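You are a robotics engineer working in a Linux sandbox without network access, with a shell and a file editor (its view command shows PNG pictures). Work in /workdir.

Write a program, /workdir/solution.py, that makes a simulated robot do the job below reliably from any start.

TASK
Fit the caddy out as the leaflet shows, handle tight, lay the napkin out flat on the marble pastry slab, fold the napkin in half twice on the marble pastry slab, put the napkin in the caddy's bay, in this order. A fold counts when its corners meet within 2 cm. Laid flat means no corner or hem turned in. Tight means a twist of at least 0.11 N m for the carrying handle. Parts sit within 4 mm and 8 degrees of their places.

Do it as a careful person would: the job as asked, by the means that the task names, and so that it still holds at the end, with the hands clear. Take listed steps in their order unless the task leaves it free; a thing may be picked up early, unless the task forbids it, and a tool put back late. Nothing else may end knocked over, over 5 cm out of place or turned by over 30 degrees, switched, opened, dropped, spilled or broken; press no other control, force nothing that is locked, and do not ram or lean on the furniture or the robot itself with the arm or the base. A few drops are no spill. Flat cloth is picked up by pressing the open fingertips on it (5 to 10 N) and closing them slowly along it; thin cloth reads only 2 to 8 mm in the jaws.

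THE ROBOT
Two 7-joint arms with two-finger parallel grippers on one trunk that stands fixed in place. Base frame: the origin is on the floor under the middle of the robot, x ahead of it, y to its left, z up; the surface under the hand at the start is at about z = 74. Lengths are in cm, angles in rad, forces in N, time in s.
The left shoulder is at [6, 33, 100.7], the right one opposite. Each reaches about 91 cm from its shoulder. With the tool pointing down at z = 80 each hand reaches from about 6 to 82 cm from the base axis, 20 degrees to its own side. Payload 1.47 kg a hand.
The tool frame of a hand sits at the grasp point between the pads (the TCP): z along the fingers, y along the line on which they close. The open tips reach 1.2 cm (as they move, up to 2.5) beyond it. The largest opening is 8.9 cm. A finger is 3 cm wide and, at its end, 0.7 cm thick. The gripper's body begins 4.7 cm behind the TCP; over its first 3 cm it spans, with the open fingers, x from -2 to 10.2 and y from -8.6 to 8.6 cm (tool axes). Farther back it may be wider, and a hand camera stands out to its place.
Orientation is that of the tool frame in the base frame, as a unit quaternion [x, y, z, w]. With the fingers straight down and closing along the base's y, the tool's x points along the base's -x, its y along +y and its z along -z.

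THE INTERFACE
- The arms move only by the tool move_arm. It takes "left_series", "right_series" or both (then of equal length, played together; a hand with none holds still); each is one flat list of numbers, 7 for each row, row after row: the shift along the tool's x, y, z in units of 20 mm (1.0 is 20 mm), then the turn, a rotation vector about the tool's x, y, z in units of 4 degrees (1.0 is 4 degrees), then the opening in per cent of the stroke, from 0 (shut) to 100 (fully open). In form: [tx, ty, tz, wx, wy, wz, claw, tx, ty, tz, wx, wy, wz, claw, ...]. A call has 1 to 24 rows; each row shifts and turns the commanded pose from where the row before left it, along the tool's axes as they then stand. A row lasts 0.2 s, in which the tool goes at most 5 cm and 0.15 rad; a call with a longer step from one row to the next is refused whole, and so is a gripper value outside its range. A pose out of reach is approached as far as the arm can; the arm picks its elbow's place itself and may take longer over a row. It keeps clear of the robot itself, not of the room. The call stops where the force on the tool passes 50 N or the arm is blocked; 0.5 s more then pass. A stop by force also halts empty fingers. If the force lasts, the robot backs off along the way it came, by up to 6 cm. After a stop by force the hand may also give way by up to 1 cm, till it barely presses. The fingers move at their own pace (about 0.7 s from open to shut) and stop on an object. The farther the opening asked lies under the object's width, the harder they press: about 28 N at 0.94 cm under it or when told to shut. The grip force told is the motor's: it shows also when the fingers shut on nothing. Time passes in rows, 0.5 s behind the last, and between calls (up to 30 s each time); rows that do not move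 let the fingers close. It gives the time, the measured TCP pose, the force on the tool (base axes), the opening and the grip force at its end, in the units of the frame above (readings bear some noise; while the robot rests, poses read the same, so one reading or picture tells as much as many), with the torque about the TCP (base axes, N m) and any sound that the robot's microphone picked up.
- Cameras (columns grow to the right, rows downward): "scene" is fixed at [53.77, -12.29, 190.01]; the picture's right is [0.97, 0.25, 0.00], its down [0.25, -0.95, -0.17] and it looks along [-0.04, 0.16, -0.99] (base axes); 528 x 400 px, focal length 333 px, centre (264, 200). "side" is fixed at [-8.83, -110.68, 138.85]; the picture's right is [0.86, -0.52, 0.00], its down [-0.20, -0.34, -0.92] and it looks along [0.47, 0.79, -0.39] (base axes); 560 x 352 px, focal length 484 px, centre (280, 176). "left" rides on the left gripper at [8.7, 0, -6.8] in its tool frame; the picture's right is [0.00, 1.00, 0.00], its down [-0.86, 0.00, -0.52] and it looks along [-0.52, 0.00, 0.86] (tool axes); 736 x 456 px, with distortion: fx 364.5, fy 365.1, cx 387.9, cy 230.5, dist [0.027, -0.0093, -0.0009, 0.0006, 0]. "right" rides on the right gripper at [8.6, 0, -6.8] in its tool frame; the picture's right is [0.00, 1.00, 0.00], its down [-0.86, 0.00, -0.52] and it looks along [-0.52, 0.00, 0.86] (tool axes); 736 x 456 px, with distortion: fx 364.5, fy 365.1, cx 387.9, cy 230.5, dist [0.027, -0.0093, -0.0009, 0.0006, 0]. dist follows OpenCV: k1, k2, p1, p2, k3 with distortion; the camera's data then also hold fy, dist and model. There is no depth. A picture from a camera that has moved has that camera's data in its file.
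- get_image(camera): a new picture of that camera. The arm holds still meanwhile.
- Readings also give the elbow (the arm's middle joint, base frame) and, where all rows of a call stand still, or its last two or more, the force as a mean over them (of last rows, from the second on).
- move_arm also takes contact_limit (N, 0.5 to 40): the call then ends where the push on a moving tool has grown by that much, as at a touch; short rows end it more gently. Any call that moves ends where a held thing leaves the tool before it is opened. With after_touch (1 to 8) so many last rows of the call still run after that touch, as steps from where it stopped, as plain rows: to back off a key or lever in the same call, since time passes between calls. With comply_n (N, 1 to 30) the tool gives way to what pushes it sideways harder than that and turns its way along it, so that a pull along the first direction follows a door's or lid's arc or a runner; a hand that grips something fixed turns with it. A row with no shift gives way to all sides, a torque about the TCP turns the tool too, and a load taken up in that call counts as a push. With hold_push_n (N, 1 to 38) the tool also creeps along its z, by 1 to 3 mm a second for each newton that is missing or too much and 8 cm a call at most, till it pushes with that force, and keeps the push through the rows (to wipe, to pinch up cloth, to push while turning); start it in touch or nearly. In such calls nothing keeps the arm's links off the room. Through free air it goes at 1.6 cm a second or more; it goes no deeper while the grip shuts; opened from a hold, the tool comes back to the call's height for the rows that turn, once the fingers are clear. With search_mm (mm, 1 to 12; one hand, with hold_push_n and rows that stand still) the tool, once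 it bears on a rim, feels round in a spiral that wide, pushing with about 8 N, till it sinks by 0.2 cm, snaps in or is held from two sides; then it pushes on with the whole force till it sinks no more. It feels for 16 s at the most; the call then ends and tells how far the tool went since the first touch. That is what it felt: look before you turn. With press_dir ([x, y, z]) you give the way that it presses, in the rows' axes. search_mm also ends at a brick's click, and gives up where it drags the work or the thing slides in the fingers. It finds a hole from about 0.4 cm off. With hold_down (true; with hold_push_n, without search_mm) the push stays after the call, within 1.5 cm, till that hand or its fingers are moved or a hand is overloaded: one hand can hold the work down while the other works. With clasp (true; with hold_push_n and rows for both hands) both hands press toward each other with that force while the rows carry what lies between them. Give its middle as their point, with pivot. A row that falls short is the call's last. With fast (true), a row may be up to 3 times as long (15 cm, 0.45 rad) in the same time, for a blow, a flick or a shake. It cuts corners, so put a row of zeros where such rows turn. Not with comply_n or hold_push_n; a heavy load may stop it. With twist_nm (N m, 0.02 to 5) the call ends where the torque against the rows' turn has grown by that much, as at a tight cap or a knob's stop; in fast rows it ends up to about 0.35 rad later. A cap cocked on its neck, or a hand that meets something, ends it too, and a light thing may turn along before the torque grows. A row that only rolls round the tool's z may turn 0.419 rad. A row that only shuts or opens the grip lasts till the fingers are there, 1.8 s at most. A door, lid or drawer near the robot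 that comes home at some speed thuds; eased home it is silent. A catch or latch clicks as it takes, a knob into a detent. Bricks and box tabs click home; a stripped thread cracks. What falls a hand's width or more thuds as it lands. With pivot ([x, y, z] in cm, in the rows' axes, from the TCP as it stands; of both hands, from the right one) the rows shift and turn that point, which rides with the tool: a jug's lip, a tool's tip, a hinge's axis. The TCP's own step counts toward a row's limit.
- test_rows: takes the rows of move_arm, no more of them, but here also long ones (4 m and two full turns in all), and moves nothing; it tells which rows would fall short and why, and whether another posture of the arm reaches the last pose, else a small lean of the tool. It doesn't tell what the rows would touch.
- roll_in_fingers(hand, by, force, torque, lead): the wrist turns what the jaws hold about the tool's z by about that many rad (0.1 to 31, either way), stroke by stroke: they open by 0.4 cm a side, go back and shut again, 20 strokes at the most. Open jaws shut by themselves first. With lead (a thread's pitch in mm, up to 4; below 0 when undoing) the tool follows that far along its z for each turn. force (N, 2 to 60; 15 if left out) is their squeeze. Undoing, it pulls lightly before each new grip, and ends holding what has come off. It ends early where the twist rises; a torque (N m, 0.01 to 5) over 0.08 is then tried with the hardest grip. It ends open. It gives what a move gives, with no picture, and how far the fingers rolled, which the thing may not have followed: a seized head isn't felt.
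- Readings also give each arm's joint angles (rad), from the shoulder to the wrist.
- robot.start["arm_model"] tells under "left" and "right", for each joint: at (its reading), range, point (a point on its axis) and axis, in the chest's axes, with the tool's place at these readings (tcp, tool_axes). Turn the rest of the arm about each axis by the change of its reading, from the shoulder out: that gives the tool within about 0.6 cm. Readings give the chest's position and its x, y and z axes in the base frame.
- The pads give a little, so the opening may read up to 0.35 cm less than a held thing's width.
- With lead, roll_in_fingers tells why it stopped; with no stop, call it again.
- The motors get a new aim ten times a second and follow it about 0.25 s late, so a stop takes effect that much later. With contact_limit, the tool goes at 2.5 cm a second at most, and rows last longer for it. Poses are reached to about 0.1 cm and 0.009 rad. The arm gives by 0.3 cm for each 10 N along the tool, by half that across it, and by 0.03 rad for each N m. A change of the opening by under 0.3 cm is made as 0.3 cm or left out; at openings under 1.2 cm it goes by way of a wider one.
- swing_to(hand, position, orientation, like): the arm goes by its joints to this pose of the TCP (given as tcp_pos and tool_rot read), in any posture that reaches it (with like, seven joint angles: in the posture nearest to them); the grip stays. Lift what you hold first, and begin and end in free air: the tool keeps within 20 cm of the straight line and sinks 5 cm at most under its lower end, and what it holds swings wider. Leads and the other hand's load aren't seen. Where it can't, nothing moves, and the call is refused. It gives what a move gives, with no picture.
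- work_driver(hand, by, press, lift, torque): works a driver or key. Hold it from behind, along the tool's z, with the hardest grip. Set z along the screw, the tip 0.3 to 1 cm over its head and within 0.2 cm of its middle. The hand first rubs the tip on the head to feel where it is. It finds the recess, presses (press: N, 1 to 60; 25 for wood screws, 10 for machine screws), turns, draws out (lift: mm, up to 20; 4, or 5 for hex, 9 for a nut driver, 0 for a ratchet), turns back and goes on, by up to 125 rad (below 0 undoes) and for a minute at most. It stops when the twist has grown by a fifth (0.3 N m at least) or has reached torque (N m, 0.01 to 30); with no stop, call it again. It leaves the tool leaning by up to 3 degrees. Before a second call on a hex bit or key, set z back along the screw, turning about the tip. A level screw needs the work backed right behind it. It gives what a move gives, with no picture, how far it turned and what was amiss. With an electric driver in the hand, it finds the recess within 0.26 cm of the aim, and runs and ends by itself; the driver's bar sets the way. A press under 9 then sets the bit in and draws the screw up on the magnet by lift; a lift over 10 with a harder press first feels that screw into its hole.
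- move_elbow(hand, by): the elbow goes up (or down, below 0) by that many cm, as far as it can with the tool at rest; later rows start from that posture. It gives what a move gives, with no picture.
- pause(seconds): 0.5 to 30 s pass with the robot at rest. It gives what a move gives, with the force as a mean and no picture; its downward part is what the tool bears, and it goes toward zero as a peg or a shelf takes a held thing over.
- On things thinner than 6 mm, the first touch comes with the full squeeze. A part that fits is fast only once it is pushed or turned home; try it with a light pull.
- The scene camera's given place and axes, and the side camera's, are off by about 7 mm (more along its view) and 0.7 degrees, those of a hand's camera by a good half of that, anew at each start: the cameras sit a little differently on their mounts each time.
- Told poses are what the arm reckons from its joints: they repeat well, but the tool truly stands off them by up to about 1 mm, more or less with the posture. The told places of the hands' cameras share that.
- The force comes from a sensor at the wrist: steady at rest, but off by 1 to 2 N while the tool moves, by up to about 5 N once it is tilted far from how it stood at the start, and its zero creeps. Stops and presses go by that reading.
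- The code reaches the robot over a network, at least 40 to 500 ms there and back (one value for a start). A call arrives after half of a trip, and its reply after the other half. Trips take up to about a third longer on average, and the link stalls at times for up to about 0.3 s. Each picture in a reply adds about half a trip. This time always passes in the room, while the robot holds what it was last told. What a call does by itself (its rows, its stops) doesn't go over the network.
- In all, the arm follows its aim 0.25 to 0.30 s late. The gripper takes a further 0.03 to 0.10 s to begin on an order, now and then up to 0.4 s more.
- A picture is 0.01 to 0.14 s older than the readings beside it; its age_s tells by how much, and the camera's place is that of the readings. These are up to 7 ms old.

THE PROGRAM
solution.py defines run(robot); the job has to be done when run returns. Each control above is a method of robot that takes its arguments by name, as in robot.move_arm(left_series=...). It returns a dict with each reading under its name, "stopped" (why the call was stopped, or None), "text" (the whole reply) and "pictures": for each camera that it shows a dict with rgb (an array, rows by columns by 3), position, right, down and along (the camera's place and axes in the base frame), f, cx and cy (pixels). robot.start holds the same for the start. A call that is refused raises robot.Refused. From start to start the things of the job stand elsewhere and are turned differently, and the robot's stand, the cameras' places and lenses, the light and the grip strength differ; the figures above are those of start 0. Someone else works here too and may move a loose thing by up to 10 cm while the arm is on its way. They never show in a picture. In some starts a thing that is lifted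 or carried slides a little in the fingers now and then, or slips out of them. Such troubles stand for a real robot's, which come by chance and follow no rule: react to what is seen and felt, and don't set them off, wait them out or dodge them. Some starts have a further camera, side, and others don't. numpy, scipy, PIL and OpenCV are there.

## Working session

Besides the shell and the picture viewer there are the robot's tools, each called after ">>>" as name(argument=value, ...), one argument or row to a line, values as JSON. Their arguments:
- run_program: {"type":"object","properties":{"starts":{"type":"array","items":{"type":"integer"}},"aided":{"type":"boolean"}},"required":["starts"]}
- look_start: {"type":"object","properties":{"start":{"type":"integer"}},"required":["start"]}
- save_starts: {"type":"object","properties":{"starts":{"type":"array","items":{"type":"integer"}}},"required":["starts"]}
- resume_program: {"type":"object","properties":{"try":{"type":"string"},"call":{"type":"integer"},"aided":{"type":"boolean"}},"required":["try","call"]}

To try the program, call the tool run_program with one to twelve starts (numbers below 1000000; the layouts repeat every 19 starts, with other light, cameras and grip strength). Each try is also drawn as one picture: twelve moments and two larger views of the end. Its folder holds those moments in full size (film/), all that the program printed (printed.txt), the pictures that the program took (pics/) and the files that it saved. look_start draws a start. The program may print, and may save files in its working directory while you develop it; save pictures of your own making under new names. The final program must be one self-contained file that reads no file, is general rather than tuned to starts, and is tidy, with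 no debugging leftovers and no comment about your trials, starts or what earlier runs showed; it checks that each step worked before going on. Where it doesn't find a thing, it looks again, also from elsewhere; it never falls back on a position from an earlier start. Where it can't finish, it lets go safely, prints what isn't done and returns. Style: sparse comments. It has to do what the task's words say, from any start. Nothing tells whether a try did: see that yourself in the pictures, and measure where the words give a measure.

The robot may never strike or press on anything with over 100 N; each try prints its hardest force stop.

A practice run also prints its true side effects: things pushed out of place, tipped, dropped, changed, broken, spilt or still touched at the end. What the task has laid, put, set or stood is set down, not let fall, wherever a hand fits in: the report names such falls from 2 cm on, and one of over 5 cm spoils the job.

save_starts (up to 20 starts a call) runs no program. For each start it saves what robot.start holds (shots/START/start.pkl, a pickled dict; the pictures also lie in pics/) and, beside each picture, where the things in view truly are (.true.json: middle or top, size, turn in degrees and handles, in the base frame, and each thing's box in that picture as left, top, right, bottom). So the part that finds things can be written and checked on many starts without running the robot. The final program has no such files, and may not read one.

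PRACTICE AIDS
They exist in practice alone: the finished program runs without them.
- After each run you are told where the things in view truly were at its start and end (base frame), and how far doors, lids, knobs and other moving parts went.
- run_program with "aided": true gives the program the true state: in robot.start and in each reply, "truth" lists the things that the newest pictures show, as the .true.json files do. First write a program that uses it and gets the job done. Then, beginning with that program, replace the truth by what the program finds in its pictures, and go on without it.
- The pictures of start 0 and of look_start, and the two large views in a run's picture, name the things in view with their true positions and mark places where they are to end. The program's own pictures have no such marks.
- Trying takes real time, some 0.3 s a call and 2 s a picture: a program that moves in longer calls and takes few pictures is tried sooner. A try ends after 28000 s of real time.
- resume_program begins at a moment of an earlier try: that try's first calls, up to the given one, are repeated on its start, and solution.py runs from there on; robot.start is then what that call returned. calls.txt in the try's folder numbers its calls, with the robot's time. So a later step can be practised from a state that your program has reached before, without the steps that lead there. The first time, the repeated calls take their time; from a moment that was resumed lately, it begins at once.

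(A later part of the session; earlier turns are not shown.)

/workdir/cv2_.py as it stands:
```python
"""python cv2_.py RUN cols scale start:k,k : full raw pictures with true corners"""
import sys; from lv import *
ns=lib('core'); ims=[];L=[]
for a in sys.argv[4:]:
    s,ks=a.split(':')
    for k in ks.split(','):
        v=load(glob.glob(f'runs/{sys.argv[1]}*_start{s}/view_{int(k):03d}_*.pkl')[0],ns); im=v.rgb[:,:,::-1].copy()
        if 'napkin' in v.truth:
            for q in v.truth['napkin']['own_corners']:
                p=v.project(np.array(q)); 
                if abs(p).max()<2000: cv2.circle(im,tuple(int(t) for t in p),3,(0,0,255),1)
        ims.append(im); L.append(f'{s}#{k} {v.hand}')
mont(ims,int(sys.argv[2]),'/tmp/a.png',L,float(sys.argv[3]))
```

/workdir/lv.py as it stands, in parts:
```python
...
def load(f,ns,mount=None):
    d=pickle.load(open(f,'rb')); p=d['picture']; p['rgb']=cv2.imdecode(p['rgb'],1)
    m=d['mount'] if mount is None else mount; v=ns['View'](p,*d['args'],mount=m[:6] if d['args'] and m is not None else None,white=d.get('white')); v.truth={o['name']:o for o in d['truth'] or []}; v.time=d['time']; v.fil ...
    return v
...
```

```bash
cd /workdir && cat src/parts_do.py
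```

```text
# ---------------------------------------------------------------- fitting the caddy out

# For each part: how far above its foot the fingertips end, and its width there.
GRASPS = {"handle": (6.8, 2.6), "salt shaker": (2.1, 3.4), "pepper shaker": (2.1, 3.4),
          "toothpick holder": (2.0, 2.8), "mustard pot": (1.8, 4.4), "lid": (1.25, 1.4)}
DEPTHS = dict.fromkeys(HOLES, 1.2) | {"handle": 0.8, "lid": 0.63}
# How far a part has to sink to be in its hole, and where to try for the hole.
SUNK = dict.fromkeys(HOLES, 0.6) | {"handle": 0.35, "lid": 0.3}
PECKS = [at(radius * ray(2 * np.pi * i / count), 0) for radius, count in ((0, 1), (0.2, 6), (0, 1), (0.4, 9)) for i in range(count)]
# Heights over the table of the table, the board, the bay's floor, the caddy's top, and of the handle in its block.
LEVELS, BLOCK = np.array([0.0, 1.0, CADDY_TOP - BAY_DEPTH, CADDY_TOP]), 1.8
LEVEL = np.eye(3)[:2]
HOVER = 3.2
TWIST, PITCH_MM = 0.16, 1.0


def percent(width):
    return min(100 * width / STROKE, 100)


class Fitter:
    """Puts the parts into the caddy with one hand, in the leaflet's order."""

    def __init__(self, rig, room, slab, views):
        self.rig, self.room, self.slab, self.hand = rig, room, slab, "left"
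        self.top, self.caddy = rig.table + CADDY_TOP, None
        self.places, self.hints, self.seated = {}, {}, set()
        self.load, self.tight = None, False
        self.find_caddy([view for view in views if view.hand])

    def free_holes(self):
        return [name for name in HOLES if name not in self.seated]

    def seat(self, name):
        if name == "lid":
            return Place(self.seat("mustard pot").along(SHAPES["mustard pot"].height - DEPTHS[name]))
        return Place(at(self.caddy.world((HOLES[name][0], HOLE_ROW)), self.top - DEPTHS[name]))

    def in_seat(self, name, place):
        offset = place.foot - self.seat(name).foot
        return norm(offset[:2]) < 0.4 and abs(offset[2]) < (0.7 if name == "handle" else 0.3) and place.tilt < 0.1

    def note_caddy(self, caddy):
        self.caddy = caddy
        width, length = CADDY
        for name, centre, size in (("row", (0, HOLE_ROW), (width, 5.8)), ("end", (0, 0.4 - length / 2), (width, 0.8)),
                                   ("side", (width / 2 - 0.4, 0), (0.8, length)),
                                   ("other side", (0.4 - width / 2, 0), (0.8, length))):
            self.room.add("caddy " + name, Rect(caddy.world(centre), caddy.angle, size), self.top)
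        for name in self.seated:
            self.note(name, self.seat(name))

    def shift_caddy(self, shift):
        self.note_caddy(Rect(self.caddy.centre + shift[:2], self.caddy.angle, CADDY))

    def note(self, name, place):
        shape, self.places[name] = SHAPES[name], place
        middle, lean = place.along(shape.height / 2), math.sin(place.tilt)
        self.room.add(name, Rect(middle, bearing(place.axis), (shape.height * lean, 0)),
                      max(place.along(shape.height)[2], place.foot[2]) + shape.radius * lean, shape.radius)

    def note_found(self, name, place):
        """Notes a loose part; an upright one stands on a surface of known height."""
        levels = self.rig.table + (np.array([BLOCK]) if name == "handle" else LEVELS)
        level = levels[np.argmin(abs(levels - place.foot[2]))]
        if place.tilt < 0.1 and abs(level - place.foot[2]) < 0.4 and not self.in_seat(name, place):
            place = Place(at(place.along(SHAPES[name].height / 2), level))
            if name == "handle":
                self.room.add("block", Rect(place.foot, 0), level + 0.8, 3.2)
        self.note(name, place)

    def forget(self, name):
        if name in self.places:
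            self.hints[name] = self.places.pop(name).along(SHAPES[name].height / 2)
        self.room.boxes.pop(name, None)
        self.seated.discard(name)

    def masked(self, view, before=None, but=()):
        """A picture without the known parts, or without those that stand before a place."""
        far = np.inf if before is None else norm(before - view.origin)
        return view.without([hull for name, place in self.places.items() for hull in SHAPES[name].hulls(place)
                             if name not in but and norm(place.along(SHAPES[name].height) - view.origin) < far])

    def find_caddy(self, views=()):
        first = self.caddy.centre if self.caddy else self.slab.centre + (0, 40)
        for spot in [None] * bool(views) + [first + shift for shift in ((0, 0), (10, -12), (-5, 15))]:
            if spot is not None:
                views = [self.room.view(self.hand, spot, 46, offset) for offset in ((-6, 0), (6, -12))]
            caddy = find_caddy(views, self.rig.table, self.free_holes(), self.caddy)
            log(self.rig, 'caddy', find_caddy.info, caddy and (caddy.centre, np.degrees(caddy.angle)), TRUTH.get('table caddy'))
            if caddy:
                return self.note_caddy(caddy)
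        raise Failed("the caddy was not found")

    def follow_caddy(self, view, holes):
        """Fits the caddy anew to a close picture; tells whether it is there."""
        views, old = [self.masked(view)], self.caddy
        for steps, least in (((0,), 0.62), ((0, -0.7, 0.7, -1.4, 1.4), 0.5)):
            guesses = [Rect(old.centre + shift, old.angle, CADDY) for shift in lattice(steps, steps)]
            caddy, share = fit_caddy(views, guesses, self.rig.table, holes, 0.35)
            log(self.rig, ' caddy', caddy.centre - old.centre, np.degrees(caddy.angle - old.angle), share)
            if share > least + 0.15 * (norm(caddy.centre - old.centre) > 0.5):
                self.note_caddy(caddy)
                return True
        return False

    def search(self, name, views, spot, half, floors, upright=False):
        grid = Grid(spot, half, 0.25 if half < 20 else 0.5, self.rig.table)
        free = self.room.distance(grid.points, [box for box in self.room.boxes if "leaflet" not in box]) > 0.5
        return SHAPES[name].search([self.masked(view) for view in views], grid, free & (grid.xy[..., 0] > 18),
                                   self.rig.table + np.array(floors), upright)

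    def sweep(self, spot):
        """Looks at a wide area from three sides; notes the parts that clearly stand there, and hints of the others."""
        views = [self.room.view(self.hand, spot + (ahead, 0), 46, offset)
                 for ahead, offset in ((4, (-8, -22)), (7, (5, 0)), (0, (-2, 20)))]
        for upright in (True, False):
            for name in [name for name in SHAPES if name not in self.places]:
                place = self.search(name, views, spot, 36, (0, 1, 1.7), upright)
                log(self.rig, 'found', NPIC[0], name, place.foot, place.axis, place.edges, place.score, 'ERR', err(name, place))
                if upright and place.edges > 0.6 and place.score > 0.61:
                    self.note_found(name, place)
                elif not upright and place.score > 0.4:
                    self.hints[name] = place.along(SHAPES[name].height / 2)

    def study(self, name):
        """Looks closely at where a part was last seen, for the part in any position."""
        spot, seat = self.hints.pop(name), self.seat(name)
        out = self.rig.outward(self.hand, spot)
        views = [self.room.view(self.hand, spot, 30, 12 * ray(out + side)) for side in (-1.9, 0, 1.9)]
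        place = SHAPES[name].settle([self.masked(view, seat.along(SHAPES[name].height / 2)) for view in views], seat,
                                    (0.25, 0.25, 0.02), 0.25 * LEVEL, DEPTHS[name] + 0.02)
        if not (place.edges > 0.55 and place.score > 0.5 and self.in_seat(name, place)):
            place = self.search(name, views, spot, 14, [*LEVELS, seat.foot[2] - self.rig.table])
        log(self.rig, 'studied', NPIC[0], name, place.foot, place.axis, place.edges, place.score, 'ERR', err(name, place))
        if place.edges > 0.5 and place.score > 0.45:
            self.note_found(name, place)

    def locate(self, name):
        away = unit(self.caddy.centre - self.slab.centre)
        for shift in (None, 20 * away, (0, 0), 38 * away, 20 * away + (16, 0), 20 * away - (16, 0), -30 * away):
            if name not in self.places and shift is not None:
                self.hints.clear()
                self.sweep(self.caddy.centre + shift)
            for other in [other for other in SHAPES if other in self.hints]:
                self.study(other)
            if name in self.places:
                return self.places[name]
        raise Failed(f"the {name} was not found")

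    def best_pose(self, name, feet, turns, held, front, floor, cost=0.0):
        """Of the poses that put a held part's foot at these places, turned so, the one with most room."""
        rig, hand = self.rig, self.hand
        axes = turns @ held[1].T
        positions = feet - axes @ held[0]
        margin = np.minimum(self.room.margins(hand, positions, axes, front, [name], floor),
                            self.room.margins(hand, positions + 6 * UP, axes, front, [name]))
        wrist = np.array([wrap(split(r)[1] - rig.outward(hand, p)) for p, r in zip(positions, axes)])
        margin = np.minimum(margin, 10 * (WRIST_RANGE - abs(wrist)))
        merit = np.minimum(margin, 0.3) * 8 + np.minimum(margin, 1.5) - cost - 0.03 * abs(wrist - rig.wrist(hand))
        best = np.argmax(merit)
        return merit[best], margin[best], (positions[best], axes[best])

    def setting(self, name, held, foot, floor):
        """The best pose to set a held part upright at a place, if possible with that place in sight."""
        turns = turn(np.outer(np.radians(np.arange(0, 360, 7.5)), UP))
        eyes = turns @ held[1].T @ (CAMERA - held[0]) + (HOVER + 1) * UP
        sight = self.room.distance(foot + np.linspace(0.3, 0.7, 8)[:, None] * eyes[:, None], [name]).min(1)
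        return self.best_pose(name, foot, turns, held, finger_shape(GRASPS[name][1] + 0.9), floor, 0.6 * ramp(sight, 1, 0))

    def grasp(self, name, place):
        """The best pose to take a part at, and how wide to open for it."""
        height, width = GRASPS[name]
        lowest = min(place.foot[2], place.along(SHAPES[name].height)[2]) - SHAPES[name].radius * math.sin(place.tilt)
        spins = bearing(place.axis) + np.radians(np.arange(0, 360, 10))
        turns, options = turn(swing(UP, place.axis)) @ turn(np.outer(spins, UP)), []
        for cock in (0, 0.2, -0.2, 0.35, -0.35, 0.55, 0.7, -0.55, -0.7):
            frame = tool(0, cock).T
            held = tip_length(width) * UP - frame @ UP * (height + FINGER * abs(math.sin(cock))), frame
            fits = self.setting(name, held, self.seat(name).foot, self.top)[1] > 0.3
            cost = abs(cock) * (2 + 6 * (name == "handle")) + 0.8 * (not fits)
            for gap in (1.8, 1.0):
                options.append((*self.best_pose(name, place.foot, turns, held, finger_shape(width + gap), lowest,
                                                cost + 0.5 * (gap < 1.5)), width + gap))
        _, margin, pose, opening = max(options, key=lambda option: option[0])
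        log(self.rig, ' grasp', margin, pose[0], split(pose[1]), opening)
        if margin < -0.3:
            raise Failed(f"there is no room to take the {name}")
        return pose, opening

    def take(self, name):
        """Grips a part where a last look shows it; gives its place."""
        rig, hand, shape = self.rig, self.hand, SHAPES[name]
        before = self.places[name]
        (position, axes), opening = self.grasp(name, before)
        back = UP * (shape.height - GRASPS[name][0] + 3.0 if before.tilt < 1 else 6.0)
        self.room.reach(hand, (position + back, axes), percent(opening))
        view = self.masked(rig.look(hand), before.along(shape.height / 2), [name])
        place = shape.settle([view], before, (0.3, 0.15, 0.03) if before.tilt > 1e-4 else (0.3, 0.04, 0.002),
                             0.35 * LEVEL, 0.75 if name == "handle" else -1.0)
        log(rig, 'close', NPIC[0], name, place.foot - before.foot, place.axis, place.edges, place.score, 'ERR', err(name, place))
        if not place.shown or norm(place.foot - before.foot) > 0.9:
            raise Halted(f"the {name} is not where it was")
        self.note(name, place)
        change = turn(swing(before.axis, place.axis))
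        position, axes = place.foot + change @ (position - before.foot), change @ axes
        rig.go(hand, (position + back - 1.5 * UP, axes))
        if rig.go(hand, (position, axes), step=0.6, contact_limit=4) and rig.pose(hand)[0][2] > position[2] + 0.6:
            raise Halted("the fingers met something")
        rig.go(hand, (None, None, 0))
        log(rig, ' shut', rig.width(hand), rig.force(hand), rig.pose(hand)[0] - position)
        self.check_hold(name)
        return place

    def holds(self, name):
        return abs(self.rig.width(self.hand) - GRASPS[name][1] + 0.05) < 0.4

    def check_hold(self, name):
        if not self.holds(name):
            raise Halted(f"the {name} is not in the fingers")

    def held(self, place):
        """A part's foot and axes as seen from the tool."""
        position, axes = self.rig.pose(self.hand)
        return axes.T @ (place.foot - position), axes.T @ turn(swing(UP, place.axis))

    def placed(self, held):
        position, axes = self.rig.pose(self.hand)
        return Place(position + axes @ held[0], axes @ held[1][:, 2])

    def carry(self, name, held, pose):
        shape = SHAPES[name]
        load = [(*(held[0] + z * held[1][:, 2]), shape.radius) for z in np.arange(0, shape.height, 1.5)]
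        front = np.concatenate([finger_shape(GRASPS[name][1]), load])
        self.room.travel(self.hand, pose, front, self.top + 1.0, [name], wanted=1.2)
        self.check_hold(name)

    def inspect(self, name, held):
        """Looks at the held part and at where it goes; gives how it is held."""
        rig, shape = self.rig, SHAPES[name]
        view, expected = rig.look(self.hand), self.placed(held)
        clear = self.masked(view, expected.along(shape.height / 2), [name])
        place = shape.settle([clear], expected, (0.25, 0.03, 0.02 if name == "handle" else 0.004), 0.25 * view.pose[1].T[:1])
        log(rig, 'held', NPIC[0], name, view.pose[1].T @ (place.foot - expected.foot), place.axis - expected.axis, place.edges, place.score, 'ERR', err(name, place), rig.width(self.hand))
        if not place.shown or norm(place.foot - expected.foot) > 0.35:
            slid = [shape.refine([clear], Place(expected.along(-drop), expected.axis), (0.08, 0.3, 0.004), (8, 5, 3))
                    for drop in np.arange(0, 3.0, 0.3)]
            place = max([place, *slid], key=lambda fit: fit.edges + fit.score + 0.12 * (fit is place))
            log(rig, ' SLID', view.pose[1].T @ (place.foot - expected.foot), place.edges, place.score, 'ERR', err(name, place))
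        if place.edges < 0.3:
            raise Halted(f"the {name} lies askew in the fingers")
        self.note(name, place)
        if name == "lid":
            seat = self.seat("mustard pot")
            pot = SHAPES["mustard pot"].settle([self.masked(view, but=["mustard pot"])], seat, (0.3, 0.04, 0.002),
                                               0.3 * LEVEL, DEPTHS["mustard pot"])
            log(rig, ' pot', pot.foot - seat.foot, pot.edges, 'ERR', err('mustard pot', pot))
            if pot.edges > 0.5:
                self.shift_caddy(pot.foot - seat.foot)
                return self.held(place)
        elif self.follow_caddy(view, self.free_holes()):
            return self.held(place)
        raise Halted("the caddy is not where it was")

    def press(self):
        self.rig.play({self.hand: [[0] * 7] * 7}, hold_push_n=6, press_dir=list(self.rig.pose(self.hand)[1].T @ -UP))

    def caught(self):
        """Whether the held part, just off what it bore on, is held from both sides; if so it is pressed home."""
        rig, (position, axes) = self.rig, self.rig.pose(self.hand)
        position, side, pushes = position + 0.3 * UP, at(unit(axes[:2, 1]), 0), []
        for shift in (0.3, -0.3):
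            rig.go(self.hand, (position + 0.5 * shift * side,), (position + shift * side,), (), (), ())
            pushes.append(rig.force(self.hand) @ side)
        rig.go(self.hand, (position + 0.3 * (pushes[0] + pushes[1]) / (abs(pushes[0]) + abs(pushes[1]) + 2) * side,))
        log(rig, ' caught', pushes)
        if caught := pushes[1] - pushes[0] > 3:
            self.press()
        return caught

    def lower(self, name, held, foot, pecks):
        """Lowers the held part upright until it bears, at one place after another; tells whether it sank in."""
        rig, hand, heights = self.rig, self.hand, []
        axes = turn(swing(self.placed(held).axis, UP)) @ rig.pose(hand)[1]
        for shift in pecks:
            position = foot + shift - axes @ held[0]
            hover = position + (max([DEPTHS[name], *heights]) + 0.6) * UP
            rig.go(hand, rig.above(hand, hover[2] - rig.table), (hover, axes), (), step=1.5)
            rig.go(hand, (position - 3.0 * UP, axes), step=0.2, contact_limit=3)
            log(rig, ' lowered', self.placed(held).foot - foot, rig.force(hand))
            if self.placed(held).foot[2] - foot[2] > 0.25:
                self.press()
                log(rig, ' pressed', self.placed(held).foot - foot, rig.force(hand))
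            self.check_hold(name)
            heights.append(height := self.placed(held).foot[2] - foot[2])
            if abs(height) < 0.25 or height < np.median(heights) - SUNK[name]:
                return True
            if abs(height - DEPTHS[name]) > 0.12 and self.caught():
                return True
        return False

    def release(self, name):
        rig, hand = self.rig, self.hand
        self.load = None
        rig.move([{hand: (None, None, percent(max(rig.width(hand), GRASPS[name][1]) + 0.9)), "rows": 3}])
        height = rig.pose(hand)[0][2] - rig.table + SHAPES[name].height - GRASPS[name][0] + 3.0
        rig.go(hand, rig.above(hand, min(height, 20)), step=2.5)

    def tighten(self):
        """Screws the handle in, if the fingers are in line with it."""
        rig, rolled, self.load = self.rig, 0.0, None
        for _ in range(3 * (norm(split(rig.pose(self.hand)[1])[0]) < 0.08)):
            stopped = rig.call("roll_in_fingers", hand=self.hand, by=25, force=20, torque=TWIST, lead=PITCH_MM)
            log(rig, 'roll', rig.pose(self.hand)[0], rig.width(self.hand), stopped, rig.state.get("fingers rolled"))
            rolled += abs(float(rig.state["fingers rolled"]))
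            again, self.tight = self.tight, "torque asked for" in (stopped or "")
            if self.tight and (again or rolled > 12) or "nothing" in (stopped or ""):
                return

    def put(self, name, held):
        """Takes the held part to its seat and lets go of it."""
        rig, hand = self.rig, self.hand
        _, margin, pose = self.setting(name, held, self.seat(name).foot, self.top)
        log(rig, ' setting', margin, pose[0], split(pose[1]))
        if margin < 0.1:
            foot = at(self.caddy.world(BAY_CENTRE), self.top - BAY_DEPTH)
            pose = self.setting(name, held, foot, foot[2])[2]
            self.carry(name, held, (pose[0] + HOVER * UP, pose[1]))
            self.lower(name, held, foot, PECKS[:1])
            self.note(name, self.placed(held))
            self.load = None
            raise Halted(f"the {name} needs another grip")
        for pecks in (PECKS[:8], PECKS):
            self.carry(name, held, (pose[0] + (DEPTHS[name] + HOVER) * UP, pose[1]))
            held = self.inspect(name, held)
            if self.lower(name, held, self.seat(name).foot, pecks):
                self.note(name, self.placed(held))
                return self.shift_caddy(self.placed(held).foot - self.seat(name).foot)
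            rig.go(hand, (rig.pose(hand)[0] + HOVER * UP,), step=1.5)
        raise Halted(f"the {name} does not go in")

    def seen(self, name, view):
        """Where a picture shows a part that should sit in its place."""
        seat = self.seat(name)
        place = SHAPES[name].settle([self.masked(view, seat.along(SHAPES[name].height / 2), [name, "mustard pot"])],
                                    seat, (0.25, 0.25, 0.02), 0.25 * LEVEL, DEPTHS[name] + 0.02)
        log(self.rig, 'seated', NPIC[0], name, place.foot - seat.foot, place.tilt, place.edges, place.score, 'ERR', err(name, place), 'GOAL', err(name, seat))
        return place

    def sits(self, name, view):
        place = self.seen(name, view)
        return place.shown and self.in_seat(name, place)

    def confirm(self, name):
        """Checks with the hand just above it that a part sits in its place."""
        view = self.rig.look(self.hand)
        self.note(name, self.seat(name))
        holes = [hole for hole in self.free_holes() if hole != name]
        if holes and not self.follow_caddy(view, holes) or not self.sits(name, view):
            raise Halted(f"the {name} does not sit in its place")

    def misplaced(self):
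        """Looks the fitted caddy over; gives the loose parts that show in their places from no side.

        The lid stands for the pot that it hides.
        """
        names = [name for name in SHAPES if name not in ("handle", "mustard pot")]
        self.room.park(OTHER[self.hand])
        for offset in ((0, -16), (0, 14), (-12, -8), (12, 8)):
            view = self.room.view(self.hand, self.caddy.world((0, HOLE_ROW - 3)), 36, offset @ self.caddy.axes)
            if not self.follow_caddy(view, []):
                self.find_caddy()
            shifts = [place.foot - self.seat(name).foot for name in SHAPES if (place := self.seen(name, view)).shown]
            if len(shifts) > 2:
                self.shift_caddy(np.median(shifts, 0))
            if not (names := [name for name in names if not self.sits(name, view)]):
                break
        return names

    def recover(self, name):
        """Sets a part that is still held back where it came from, and gets the hand clear."""
        rig, hand = self.rig, self.hand
        if self.load and self.holds(name):
            held, (position, axes), place = self.load
            self.carry(name, held, (position + 2.0 * UP, axes))
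            rig.go(hand, (position - 0.5 * UP,), step=0.2, contact_limit=3)
            self.note(name, place)
        elif self.load:
            self.note(name, self.placed(self.load[0]))
        self.release(name)
        self.forget(name)
        self.find_caddy()

    def fit(self, name):
        rig, hand = self.rig, self.hand
        if name == "handle" and self.tight:
            return
        entered = self.in_seat(name, self.locate(name))
        if entered and name != "handle":
            return
        place = self.take(name)
        if not entered:
            self.load = self.held(place), rig.pose(hand), place
            self.put(name, self.load[0])
        if name == "handle":
            self.tighten()
        self.release(name)
        self.confirm(name)
        if name == "handle" and not self.tight:
            raise Halted("the handle is not tight")

    def fit_firmly(self, name):
        for again in range(7):
            with suppress(Halted):
                if again:
                    self.recover(name)
                self.fit(name)
                self.seated.add(name)
                return self.note(name, self.seat(name))
        with suppress(Halted):
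            self.recover(name)
        raise Failed(f"the {name} could not be put in its place")

    def fit_out(self):
        """Fits the parts that are missing, until a look shows them all in their places."""
        for _ in range(3):
            for name in SHAPES:
                if name not in self.seated:
                    self.fit_firmly(name)
            if not (names := self.misplaced()):
                return
            for name in names:
                self.forget(name)
        raise Failed("not shown in place: " + ", ".join(names))
```

```bash
cd /workdir && cut -c1-330 runs/062_start66/log.txt | sed -n '70,100p'; cat runs/062_start66/printed.txt | head -20; cut -c1-200 runs/062_start66/calls.txt | tail -40
```

```text
[565/1613] widths [0.28]
[567/1623] widths [0.28]
[578/1690] widths [0.28]
[587/1716] LOOK 24 open 0.31 top 79.8 gaps [8.6, 8.7, 9.5, 13.1, 13.1, 17.9] z [1.8, 1.0, 0.1, 0.2] area 0.33 size [16.99, 20.73] edges [15.63, 21.59, 17.66, 20.42] dents [1.1, 12.3, 11.7, 2.5, 16.8, 15.9, 2.9, 11.7, 12.3, 0.2, 15.9, 16.8] cut 0 hems [[9, 1.0], [21, 1.0], [8, 0.5], [15, 0.5]]
[587/1716] STAGE 0 10 []
[587/1721] LAY chord [56.55, -37.2] -160 18.36 sense 1 ['right', 'left'] to [-3.53, -17.2] -90 lean [0.0, 0.36] [0.0, 0.29] best [13, 'part'] tag [4.6, 4.6, False, 0.0] q1 [0.2, 0.7] cpu 1.73 tests [1, 1]
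[612/1841] widths [0.72, 0.0]
[628/1888] LOOK 25 open 0.34 top 78.5 gaps [8.3, 9.8, 11.4, 12.1, 16.7, 20.2] z [1.4, 1.4, 0.1, 0.2] area 0.34 size [20.52, 18.87] edges [22.42, 16.84, 19.11, 20.13] dents [0.9, 13.8, 15.3, 3.0, 11.5, 13.0, 0.3, 15.3, 13.8, 1.1, 13.0, 11.5] cut 0 hems [[12, 1.0], [18, 1.0], [9, 0.5], [15, 0.5]]
[628/1888] STAGE 0 11 []
[628/1890] LAY tip [48.47, -39.08] -174 0.0 sense 1 ['right'] to [-18.3, -15.24] -135 lean [0.0] [0.0] best [7, 'tip'] tag [6.5, 4.6, False, 0.0] q1 [0.2, 0.6] cpu 1.1 tests [1]
[641/1921] widths [0.0]
[651/1947] LOOK 26 open 0.34 top 78.4 gaps [8.2, 9.4, 11.0, 12.6, 16.6, 20.6] z [1.3, 1.2, 0.7, 0.2] area 0.34 size [20.9, 18.74] edges [23.01, 18.22, 19.15, 19.2] dents [0.9, 14.1, 14.5, 4.2, 11.0, 12.8, 0.3, 14.5, 14.1, 1.4, 12.8, 11.0] cut 0 hems [[11, 1.0], [11, 1.0], [9, 0.5], [15, 0.5]]
Traceback (most recent call last):
  File "solution.py", line 2561, in run
    Napkin(rig, room, slab, fitter).do()
    ~~~~~~~~~~~~~~~~~~~~~~~~~~~~~~~~~~^^
  File "solution.py", line 2465, in do
    if self.advance(self.look()):
       ~~~~~~~~~~~~^^^^^^^^^^^^^
  File "solution.py", line 2594, in advance
    if t > CAP + 90 * len(self.spines): raise Failed('time cap')
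                                        ^^^^^^^^^^^^^^^^^^^^^^^^
<run_path>.Failed: time cap

223 548.2 s test_rows
224 553.5 s move_arm
225 555.4 s move_arm
226 557.1 s move_arm
227 565.2 s move_arm
228 566.9 s move_arm
229 570.9 s move_arm
230 572.8 s pause
231 577.6 s move_arm
232 578.7 s move_arm
233 580.3 s move_arm
234 581.8 s move_arm
235 585.3 s move_arm
236 586.6 s pause
237 586.9 s get_image
238 588.0 s test_rows
239 588.8 s test_rows
240 593.5 s move_arm
241 598.7 s move_arm
242 600.6 s move_arm
243 602.3 s move_arm
244 612.2 s move_arm
245 613.8 s move_arm
246 615.9 s move_arm
247 618.2 s move_arm
248 623.3 s move_arm
249 626.5 s move_arm
250 627.9 s pause
251 628.2 s get_image
252 629.3 s test_rows
253 633.8 s move_arm
254 635.8 s move_arm
255 637.5 s move_arm
256 641.3 s move_arm
257 642.4 s move_arm
258 644.7 s move_arm
259 646.0 s move_arm
260 649.8 s move_arm
261 651.1 s pause
262 651.5 s get_image
```

View /workdir/runs/062_start66/film.png

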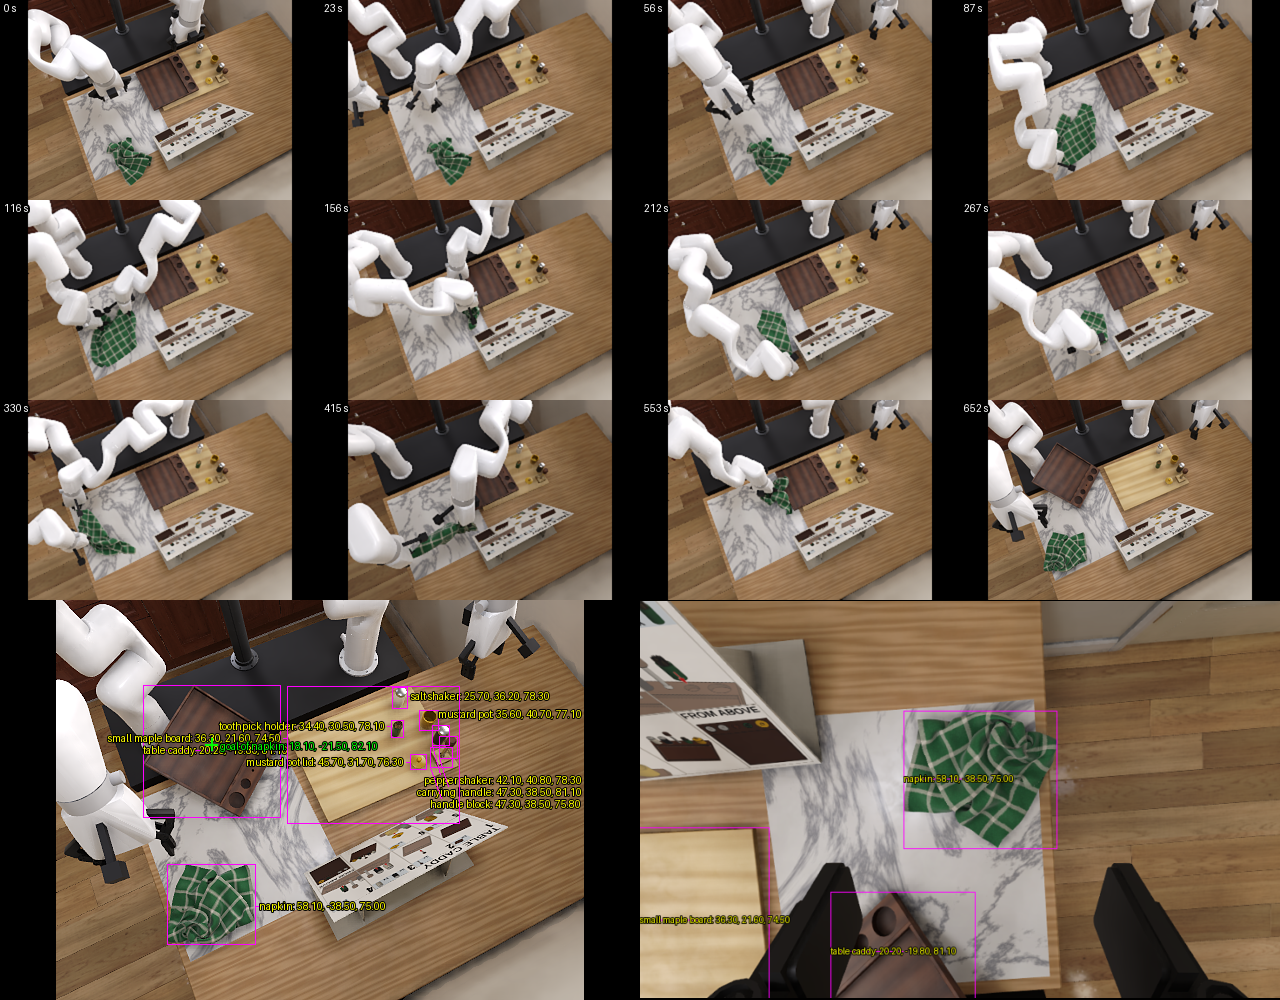

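```bash
cd /workdir && python3 - <<'P'
import pickle,glob
for k in range(20,27):
    f=glob.glob('runs/062_start66/view_%03d_*.pkl'%k)[0]
    d=pickle.load(open(f,'rb'))
    print(k,d['time'],[(o['name'],o.get('centre'),o.get('yaw'),o.get('tilt')) for o in d['truth'] if o['name'] in('table caddy',)])
P
python3 cv2_.py 062 4 0.5 66:23,24,25,26; cat ps.py | head -40; cat sm.py
```

```text
20 444.6 [('table caddy', [35.1, 9.3, 75.9], 0.0, 0)]
21 495.6 [('table caddy', [35.1, 9.3, 75.9], 0.0, 0)]
22 541.5 [('table caddy', [35.1, 9.3, 75.9], 0.0, 0)]
23 545.9 [('table caddy', [35.1, 9.3, 75.9], 0.0, 0)]
24 586.6 [('table caddy', [19.5, -19.9, 81.7], -52.0, 29)]
25 627.9 [('table caddy', [20.0, -19.8, 81.2], -50.0, 27)]
26 651.1 [('table caddy', [20.2, -19.8, 81.1], -50.0, 26)]
import sys,glob,re
run=sys.argv[1]
for d in sorted(glob.glob(f'runs/{run}_start*'),key=lambda d:int(d.split('start')[1])):
    if len(sys.argv)>2 and d.split('start')[1] not in sys.argv[2:]: continue
    out=[]; last=''; t=0
    for l in open(d+'/log.txt'):
        m=re.match(r'\[(\d+)/(\d+)\] (.*)',l)
        if 'HALTED' in l: out.append('<%s %s>'%(t,l.strip()[9:-3][:45])); continue
        if not m: continue
        t=m[1]; x=m[3]
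        if x.startswith('LOOK'): break
        if x.startswith('seated lid'): pass
        if (q:=re.match(r'seated \d+ (\w+)',x)):
            if q[1]=='handle' and last=='lid': out.append(f'CHECK@{t}'); 
            if q[1]=='handle' and last=='lid' and 'ALL' not in sys.argv: break
            last=q[1]; out.append(f'{q[1][:3]}@{t}')
        elif x.startswith(' lowered'): out.append('l')
        elif x.startswith(' SLID'): out.append('SLID')
        elif x.startswith('studied'): out.append('st:'+x.split()[2][:3])
        elif x.startswith('found') and x.split()[2] in('lid',): out.append('sw')
        elif x.startswith('  !'): out.append('!'+x[4:50])
    print(d.split('start')[1],' '.join(out))
import sys,glob,re,ast
run=sys.argv[1]
V={(6.2,4.0):'U'}
for d in sorted(glob.glob(f'runs/{run}_start*'),key=lambda d:int(d.split('start')[1])):
    if len(sys.argv)>2 and d.split('start')[1] not in sys.argv[2:]: continue
    cur=''; on=False
    for l in open(d+'/log.txt'):
        m=re.match(r'\[(\d+)/(\d+)\] (.*)',l)
        if not m: continue
        t=m.group(3)
        if t.startswith('LOOK'):
            on=True; op=re.search(r'open (\S+)',t); ar=re.search(r'area (\S+)',t)[1]; op=op[1] if op else ar
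            dn=ast.literal_eval(re.search(r'dents (\[.*?\])',t)[1])
            cur+=f' #{t.split()[1]}={round(100*float(op))}'+(f'd{max(dn):.1f}' if float(ar)>0.83 else '')
        elif not on: continue
        elif t.startswith('STAGE'):
            if t.split()[1]!='0': cur+=' S'+t.split()[1]
        elif t.startswith('LAY'):
            k=t.split()[1]; tag=ast.literal_eval(re.search(r'tag (\[.*?\])',t)[1]); W=[]
            cur+=' '+('s'+str(t.count("'left'")+t.count("'right'")) if k=='stroke' else k+('+' if 'sense 1' in t else '-')+(V.get(tuple(tag[:2]),'') if k in('hem','part','half') else ''))
        elif t.startswith('widths'):
            w=[float(x) for x in t[8:-1].split(',')]
            if min(w)<=0.06: cur+='x%d'%len(W)
            W.append(w)
        elif t.startswith('GAP'): cur+=' G'+t.split()[3][:3]+'/'+t.split()[4][:3]
        elif t.startswith('SEAM'): cur+=' F'+t.split()[-1]
        elif t.startswith('TAUT'): cur+='[%s%.0f>%.0f]'%(t.split()[1][0],float(t.split()[2]),float(t.split()[3]))
        elif 'out of reach' in t: cur+='!'
        elif t.startswith('HALT'): cur+=' HALT'
        elif t.startswith('NO'): cur+=' NOPLAN'
    if cur: print(d.split('start')[1]+':',cur)
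```

View /tmp/a.png

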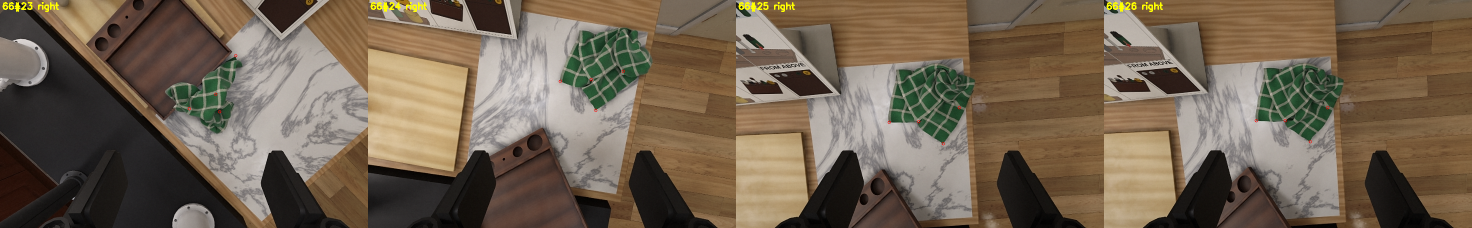

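```bash
cd /workdir && python3 sm.py 062; echo; python3 ps.py 060; echo; python3 ps.py 059
```

```text
60:  #10=26 tip+ #11=49 part+ #12=55 hem+ s2 #13=100d0.6 half+ F0.58 s2 #17=51 S1 G0.6/0.5 G0.0/0.2 slide+ #19=48 S1 fold- #21=25 S2 G1.0/0.7 slide+ #22=25 S2 stow+ #25=26 S2 G1.2/0.1
63:  #10=26 chord+[T15>16]! #11=34 chord-[T22>27] #12=61 hem- s2 #13=97d1.7 s1 #14=97d0.6 half+ F0.48 s2 #18=50 S1 G0.1/0.6 G1.6/1.1 slide+ #20=50 S1 slide+ #22=49 S1 fold- #24=26 S2 G2.2/1.2 slide+ #25=26 S2 stow- #28=26 S2 G0.8/0.3
65:  #10=31 tip- #11=36 part+ #12=89d7.6 hem+ s2 #13=98d0.8 half+ F0.25 s2 #17=52 S1 G0.6/0.8 G0.5/0.6 slide+ #19=52 S1 fold- #21=26 S2 G1.4/0.6 slide+ #22=26 S2 stow- #25=26 S2 G1.5/0.3
66:  #10=27 tip+ #11=55 chord+ HALT #13=26 tip- #14=34 tip-x0 #15=34 tip+ #16=36 chord+[T17>19] #17=34 tip- #18=35 chord-[T23>26] #20=35 tip+ #21=37 tip+x2 #23=21 tip- #24=31 chord+x0 #25=34 tip+x0 #26=34
67:  #10=27 tip+ #11=43 part- #12=94d4.4 hem+ s2 #13=94d3.9 s1 s1 s1 #14=97d1.5 s1 #15=96d1.4 hem- s2 #16=99d1.9 s1 #17=98d0.8 half+ F0.6 s2 #21=50 S1 G1.4/0.5 G2.4/0.9 slide+ #23=51 S1 fold- #25=27 S2 G2.6/1.0 slide+ #26=27 S2 stow+ #29=26 S2 G1.2/0.3
69:  #10=26 tip+ #11=50 part+ #12=61 chord+[T25>27] #13=87d3.5 hem+x0 #14=87d3.1 hem+ s2 #15=97d0.6 half+ F1.08 s2 #19=51 S1 G0.3/2.4 G0.4/1.9 s1 s1 #20=52 S1 G0.6/2.7 G0.5/2.1 hem+U s2 #21=87d4.7 part+ #22=89d3.3 hem+ s2 #23=95d1.7 s1 s1 #24=97d1.0 s1 s1 #25=97d1.1 hem- s2 #26=99d0.6 half+ F0.68 s2 #30=53 S1 G0.7/0.6 G0.6/1.1 slide+ #32=51 S1 fold- #34=24 S2 G1.7/0.9 slide+ #35=26 S2 stow- #38=26 S2 G1.1/0.5
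70:  #10=28 tip- #11=37 chord+[F24>28] #12=55 part+ #13=95d2.2 s1 s1 s1 #14=97d2.3 s1 s1 #15=87d3.9 hem+x1 #16=75 tip- #17=36 part- #18=85d5.0 hem+ s2 #19=48 part- #20=75 part+ #21=99d1.9 s1 #22=99d0.9 half+ HALT #23=97d1.1 hem-!!! #24=49
71:  #10=28 chord+[T15>27] #12=37 chord-[T20>22] #13=36 chord-!! #14=36 part- #15=37 tip- #16=37 chord-[F21>28]! #17=44 chord-[T17>26] #18=84d5.0 hem+ s2 #19=87d3.4 hem+ s2 #20=87d3.4 hem+ s2 #22=89d3.2 hem+ s2 #23=87d3.4
72:  #10=27 tip- #11=37 part+ #12=52 part-!! #13=52 part-!! #14=52 part+ #15=49 tip- #16=38 tip+ #17=46 tip+ #18=45 part-!! #19=45 tip-x0 #20=45 part+ #21=53 chord+[T13>13]! #22=48 part- #23=53 tip- #24=41 tip+ #25=50 tip- #27=35 tip- #28=45
73:  #12=29 tip- #13=38 chord-[T16>23] #14=65 chord-[T22>25] #15=72 chord-x1 #17=64 chord+[T23>24] #18=65 tip+ #20=45 tip+ #21=50 chord+!! #22=50 tip-x0 #23=50 tip+ #24=38 chord+[T24>27] #26=52 chord-[T21>23] #27=86d3.3 hem+ s2 #28=98d0.6
74:  #10=28 chord+![T15>17] #11=32 chord-!! #12=32 chord+[F19>28] #13=34 chord-!! #14=34 tip- #15=41 part-!!!!!! #16=19 chord+!! #17=19 chord-[T15>19]! #18=37 tip- #19=44 part+x2 #20=59 chord+[T26>28] #21=78 hem-! s2 #22=96d1.8 s1! #23=97d1.3 hem- s2 #24=98d1.0
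75:  #10=29 tip- #11=32 chord+[T21>26] #12=87d3.3 hem+ s2 #13=98d0.6 half+ F0.37 s2 #17=50 S1 G0.6/0.9 G0.5/0.7 slide+ #19=50 S1 fold- #21=26 S2 G1.2/0.3 slide+ #22=24 S2 stow- #25=26 S2 G1.4/0.5

22 sw l l l l l l l l l l l l l l l l l l l l l l l l l <328 the handle does not go in> st:han
26 sw st:mus l !stopped: the twist at the wrist rose to the to han@188 l sal@212 SLID l pep@236 SLID l too@259 l mus@293 SLID l lid@315 CHECK@320
37 sw l !stopped: the twist at the wrist rose to the to han@166 l sal@188 l pep@219 l too@243 l mus@268 l l lid@295 CHECK@300
44 sw st:pep st:too l l l !stopped: the twist at the wrist rose to the to han@223 <228 the salt shaker is not where it was> st:sal l sal@283 l pep@314 l too@342 l mus@368 l lid@398 CHECK@404
57 sw l !stopped: the twist at the wrist rose to the to han@182 l sal@208 SLID l pep@242 <242 the pepper shaker does not sit in its place> st:pep
58 sw l !stopped: the twist at the wrist rose to the to han@189 l sal@216 l pep@248 l too@278 l mus@304 l lid@328 CHECK@333
62 sw l !stopped: the twist at the wrist rose to the to han@183 l sal@208 l pep@237 l too@268 l mus@294 l lid@319 CHECK@325
66 sw l !stopped: the twist at the wrist rose to the to han@184 l sal@210 l pep@237 l too@265 l mus@290 l lid@314 CHECK@319
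67 sw l !stopped: the twist at the wrist rose to the to han@168 l sal@188 l pep@215 l too@238 l mus@259 l lid@278 CHECK@281
69 sw l !stopped: the twist at the wrist rose to the to han@168 l sal@188 l pep@210 l too@233 l mus@255 l lid@277 CHECK@281
72 sw l l l l l l l l l l l l l l l l l l l l l l l l l !stopped in row 1 (left hand): the held thing l <299 stopped in row 1 (left hand): the held thing > st:han
73 sw l !stopped: the twist at the wrist rose to the to han@177 l sal@199 l l l l l l l l l l l l l l l l l l l l l l pep@328 l too@352 l mus@375 l lid@396 CHECK@400

22 sw l !stopped: the twist at the wrist rose to the to han@160 l sal@185 l l l l l l l l l l l l l l l l l l l l l l l l l <338 the pepper shaker does not go in> st:pep l pep@396 l too@424 l mus@449 <449 the mustard pot does not sit in its place> st:mus SLID l l l l l l l l lid@533 CHECK@538
26 sw st:mus l !stopped: the twist at the wrist rose to the to han@173 !stopped in row 8 (left hand): the held thing l <186 stopped in row 8 (left hand): the held thing > st:sal l sal@236 SLID l pep@262 l too@288 l l l l mus@329 l lid@351 CHECK@356
37 sw st:mus l !stopped: the twist at the wrist rose to the to han@163 l sal@185 l l pep@215 SLID l too@239 l mus@260 l lid@281 CHECK@285
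44 sw st:pep l !stopped: the twist at the wrist rose to the to han@182 l sal@209 l pep@238 l too@266 l mus@292 l lid@319 CHECK@324
57 sw l !stopped: the twist at the wrist rose to the to han@174 l sal@200 l pep@228 l l l l l too@282 l l l l l l l l mus@344 l lid@367 CHECK@374
58 sw l !stopped: the twist at the wrist rose to the to han@183 l sal@210 l pep@239 l too@268 l mus@296 l lid@321 CHECK@326
62 sw l !stopped: the twist at the wrist rose to the to han@162 l sal@187 l pep@213 l too@242 l mus@267 l lid@292 CHECK@298
66 sw l !stopped: the twist at the wrist rose to the to han@179 l sal@204 l pep@232 SLID l too@258 <258 the toothpick holder does not sit in its plac> st:too <296 the fingers met something> st:too l too@366 l mus@392 l lid@414 CHECK@419
67 sw l !stopped: the twist at the wrist rose to the to han@159 l sal@181 l pep@207 l too@230 l mus@251 l lid@269 CHECK@273
69 sw l !stopped: the twist at the wrist rose to the to han@162 l sal@183 l pep@205 l too@228 l mus@250 l lid@272 CHECK@276
72 sw l !stopped: the twist at the wrist rose to the to han@165 l sal@190 SLID l pep@216 l too@238 l mus@261 l lid@280 CHECK@285
73 sw l !stopped: the twist at the wrist rose to the to han@173 l sal@197 l pep@221 l too@245 l mus@268 l lid@291 CHECK@295
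```

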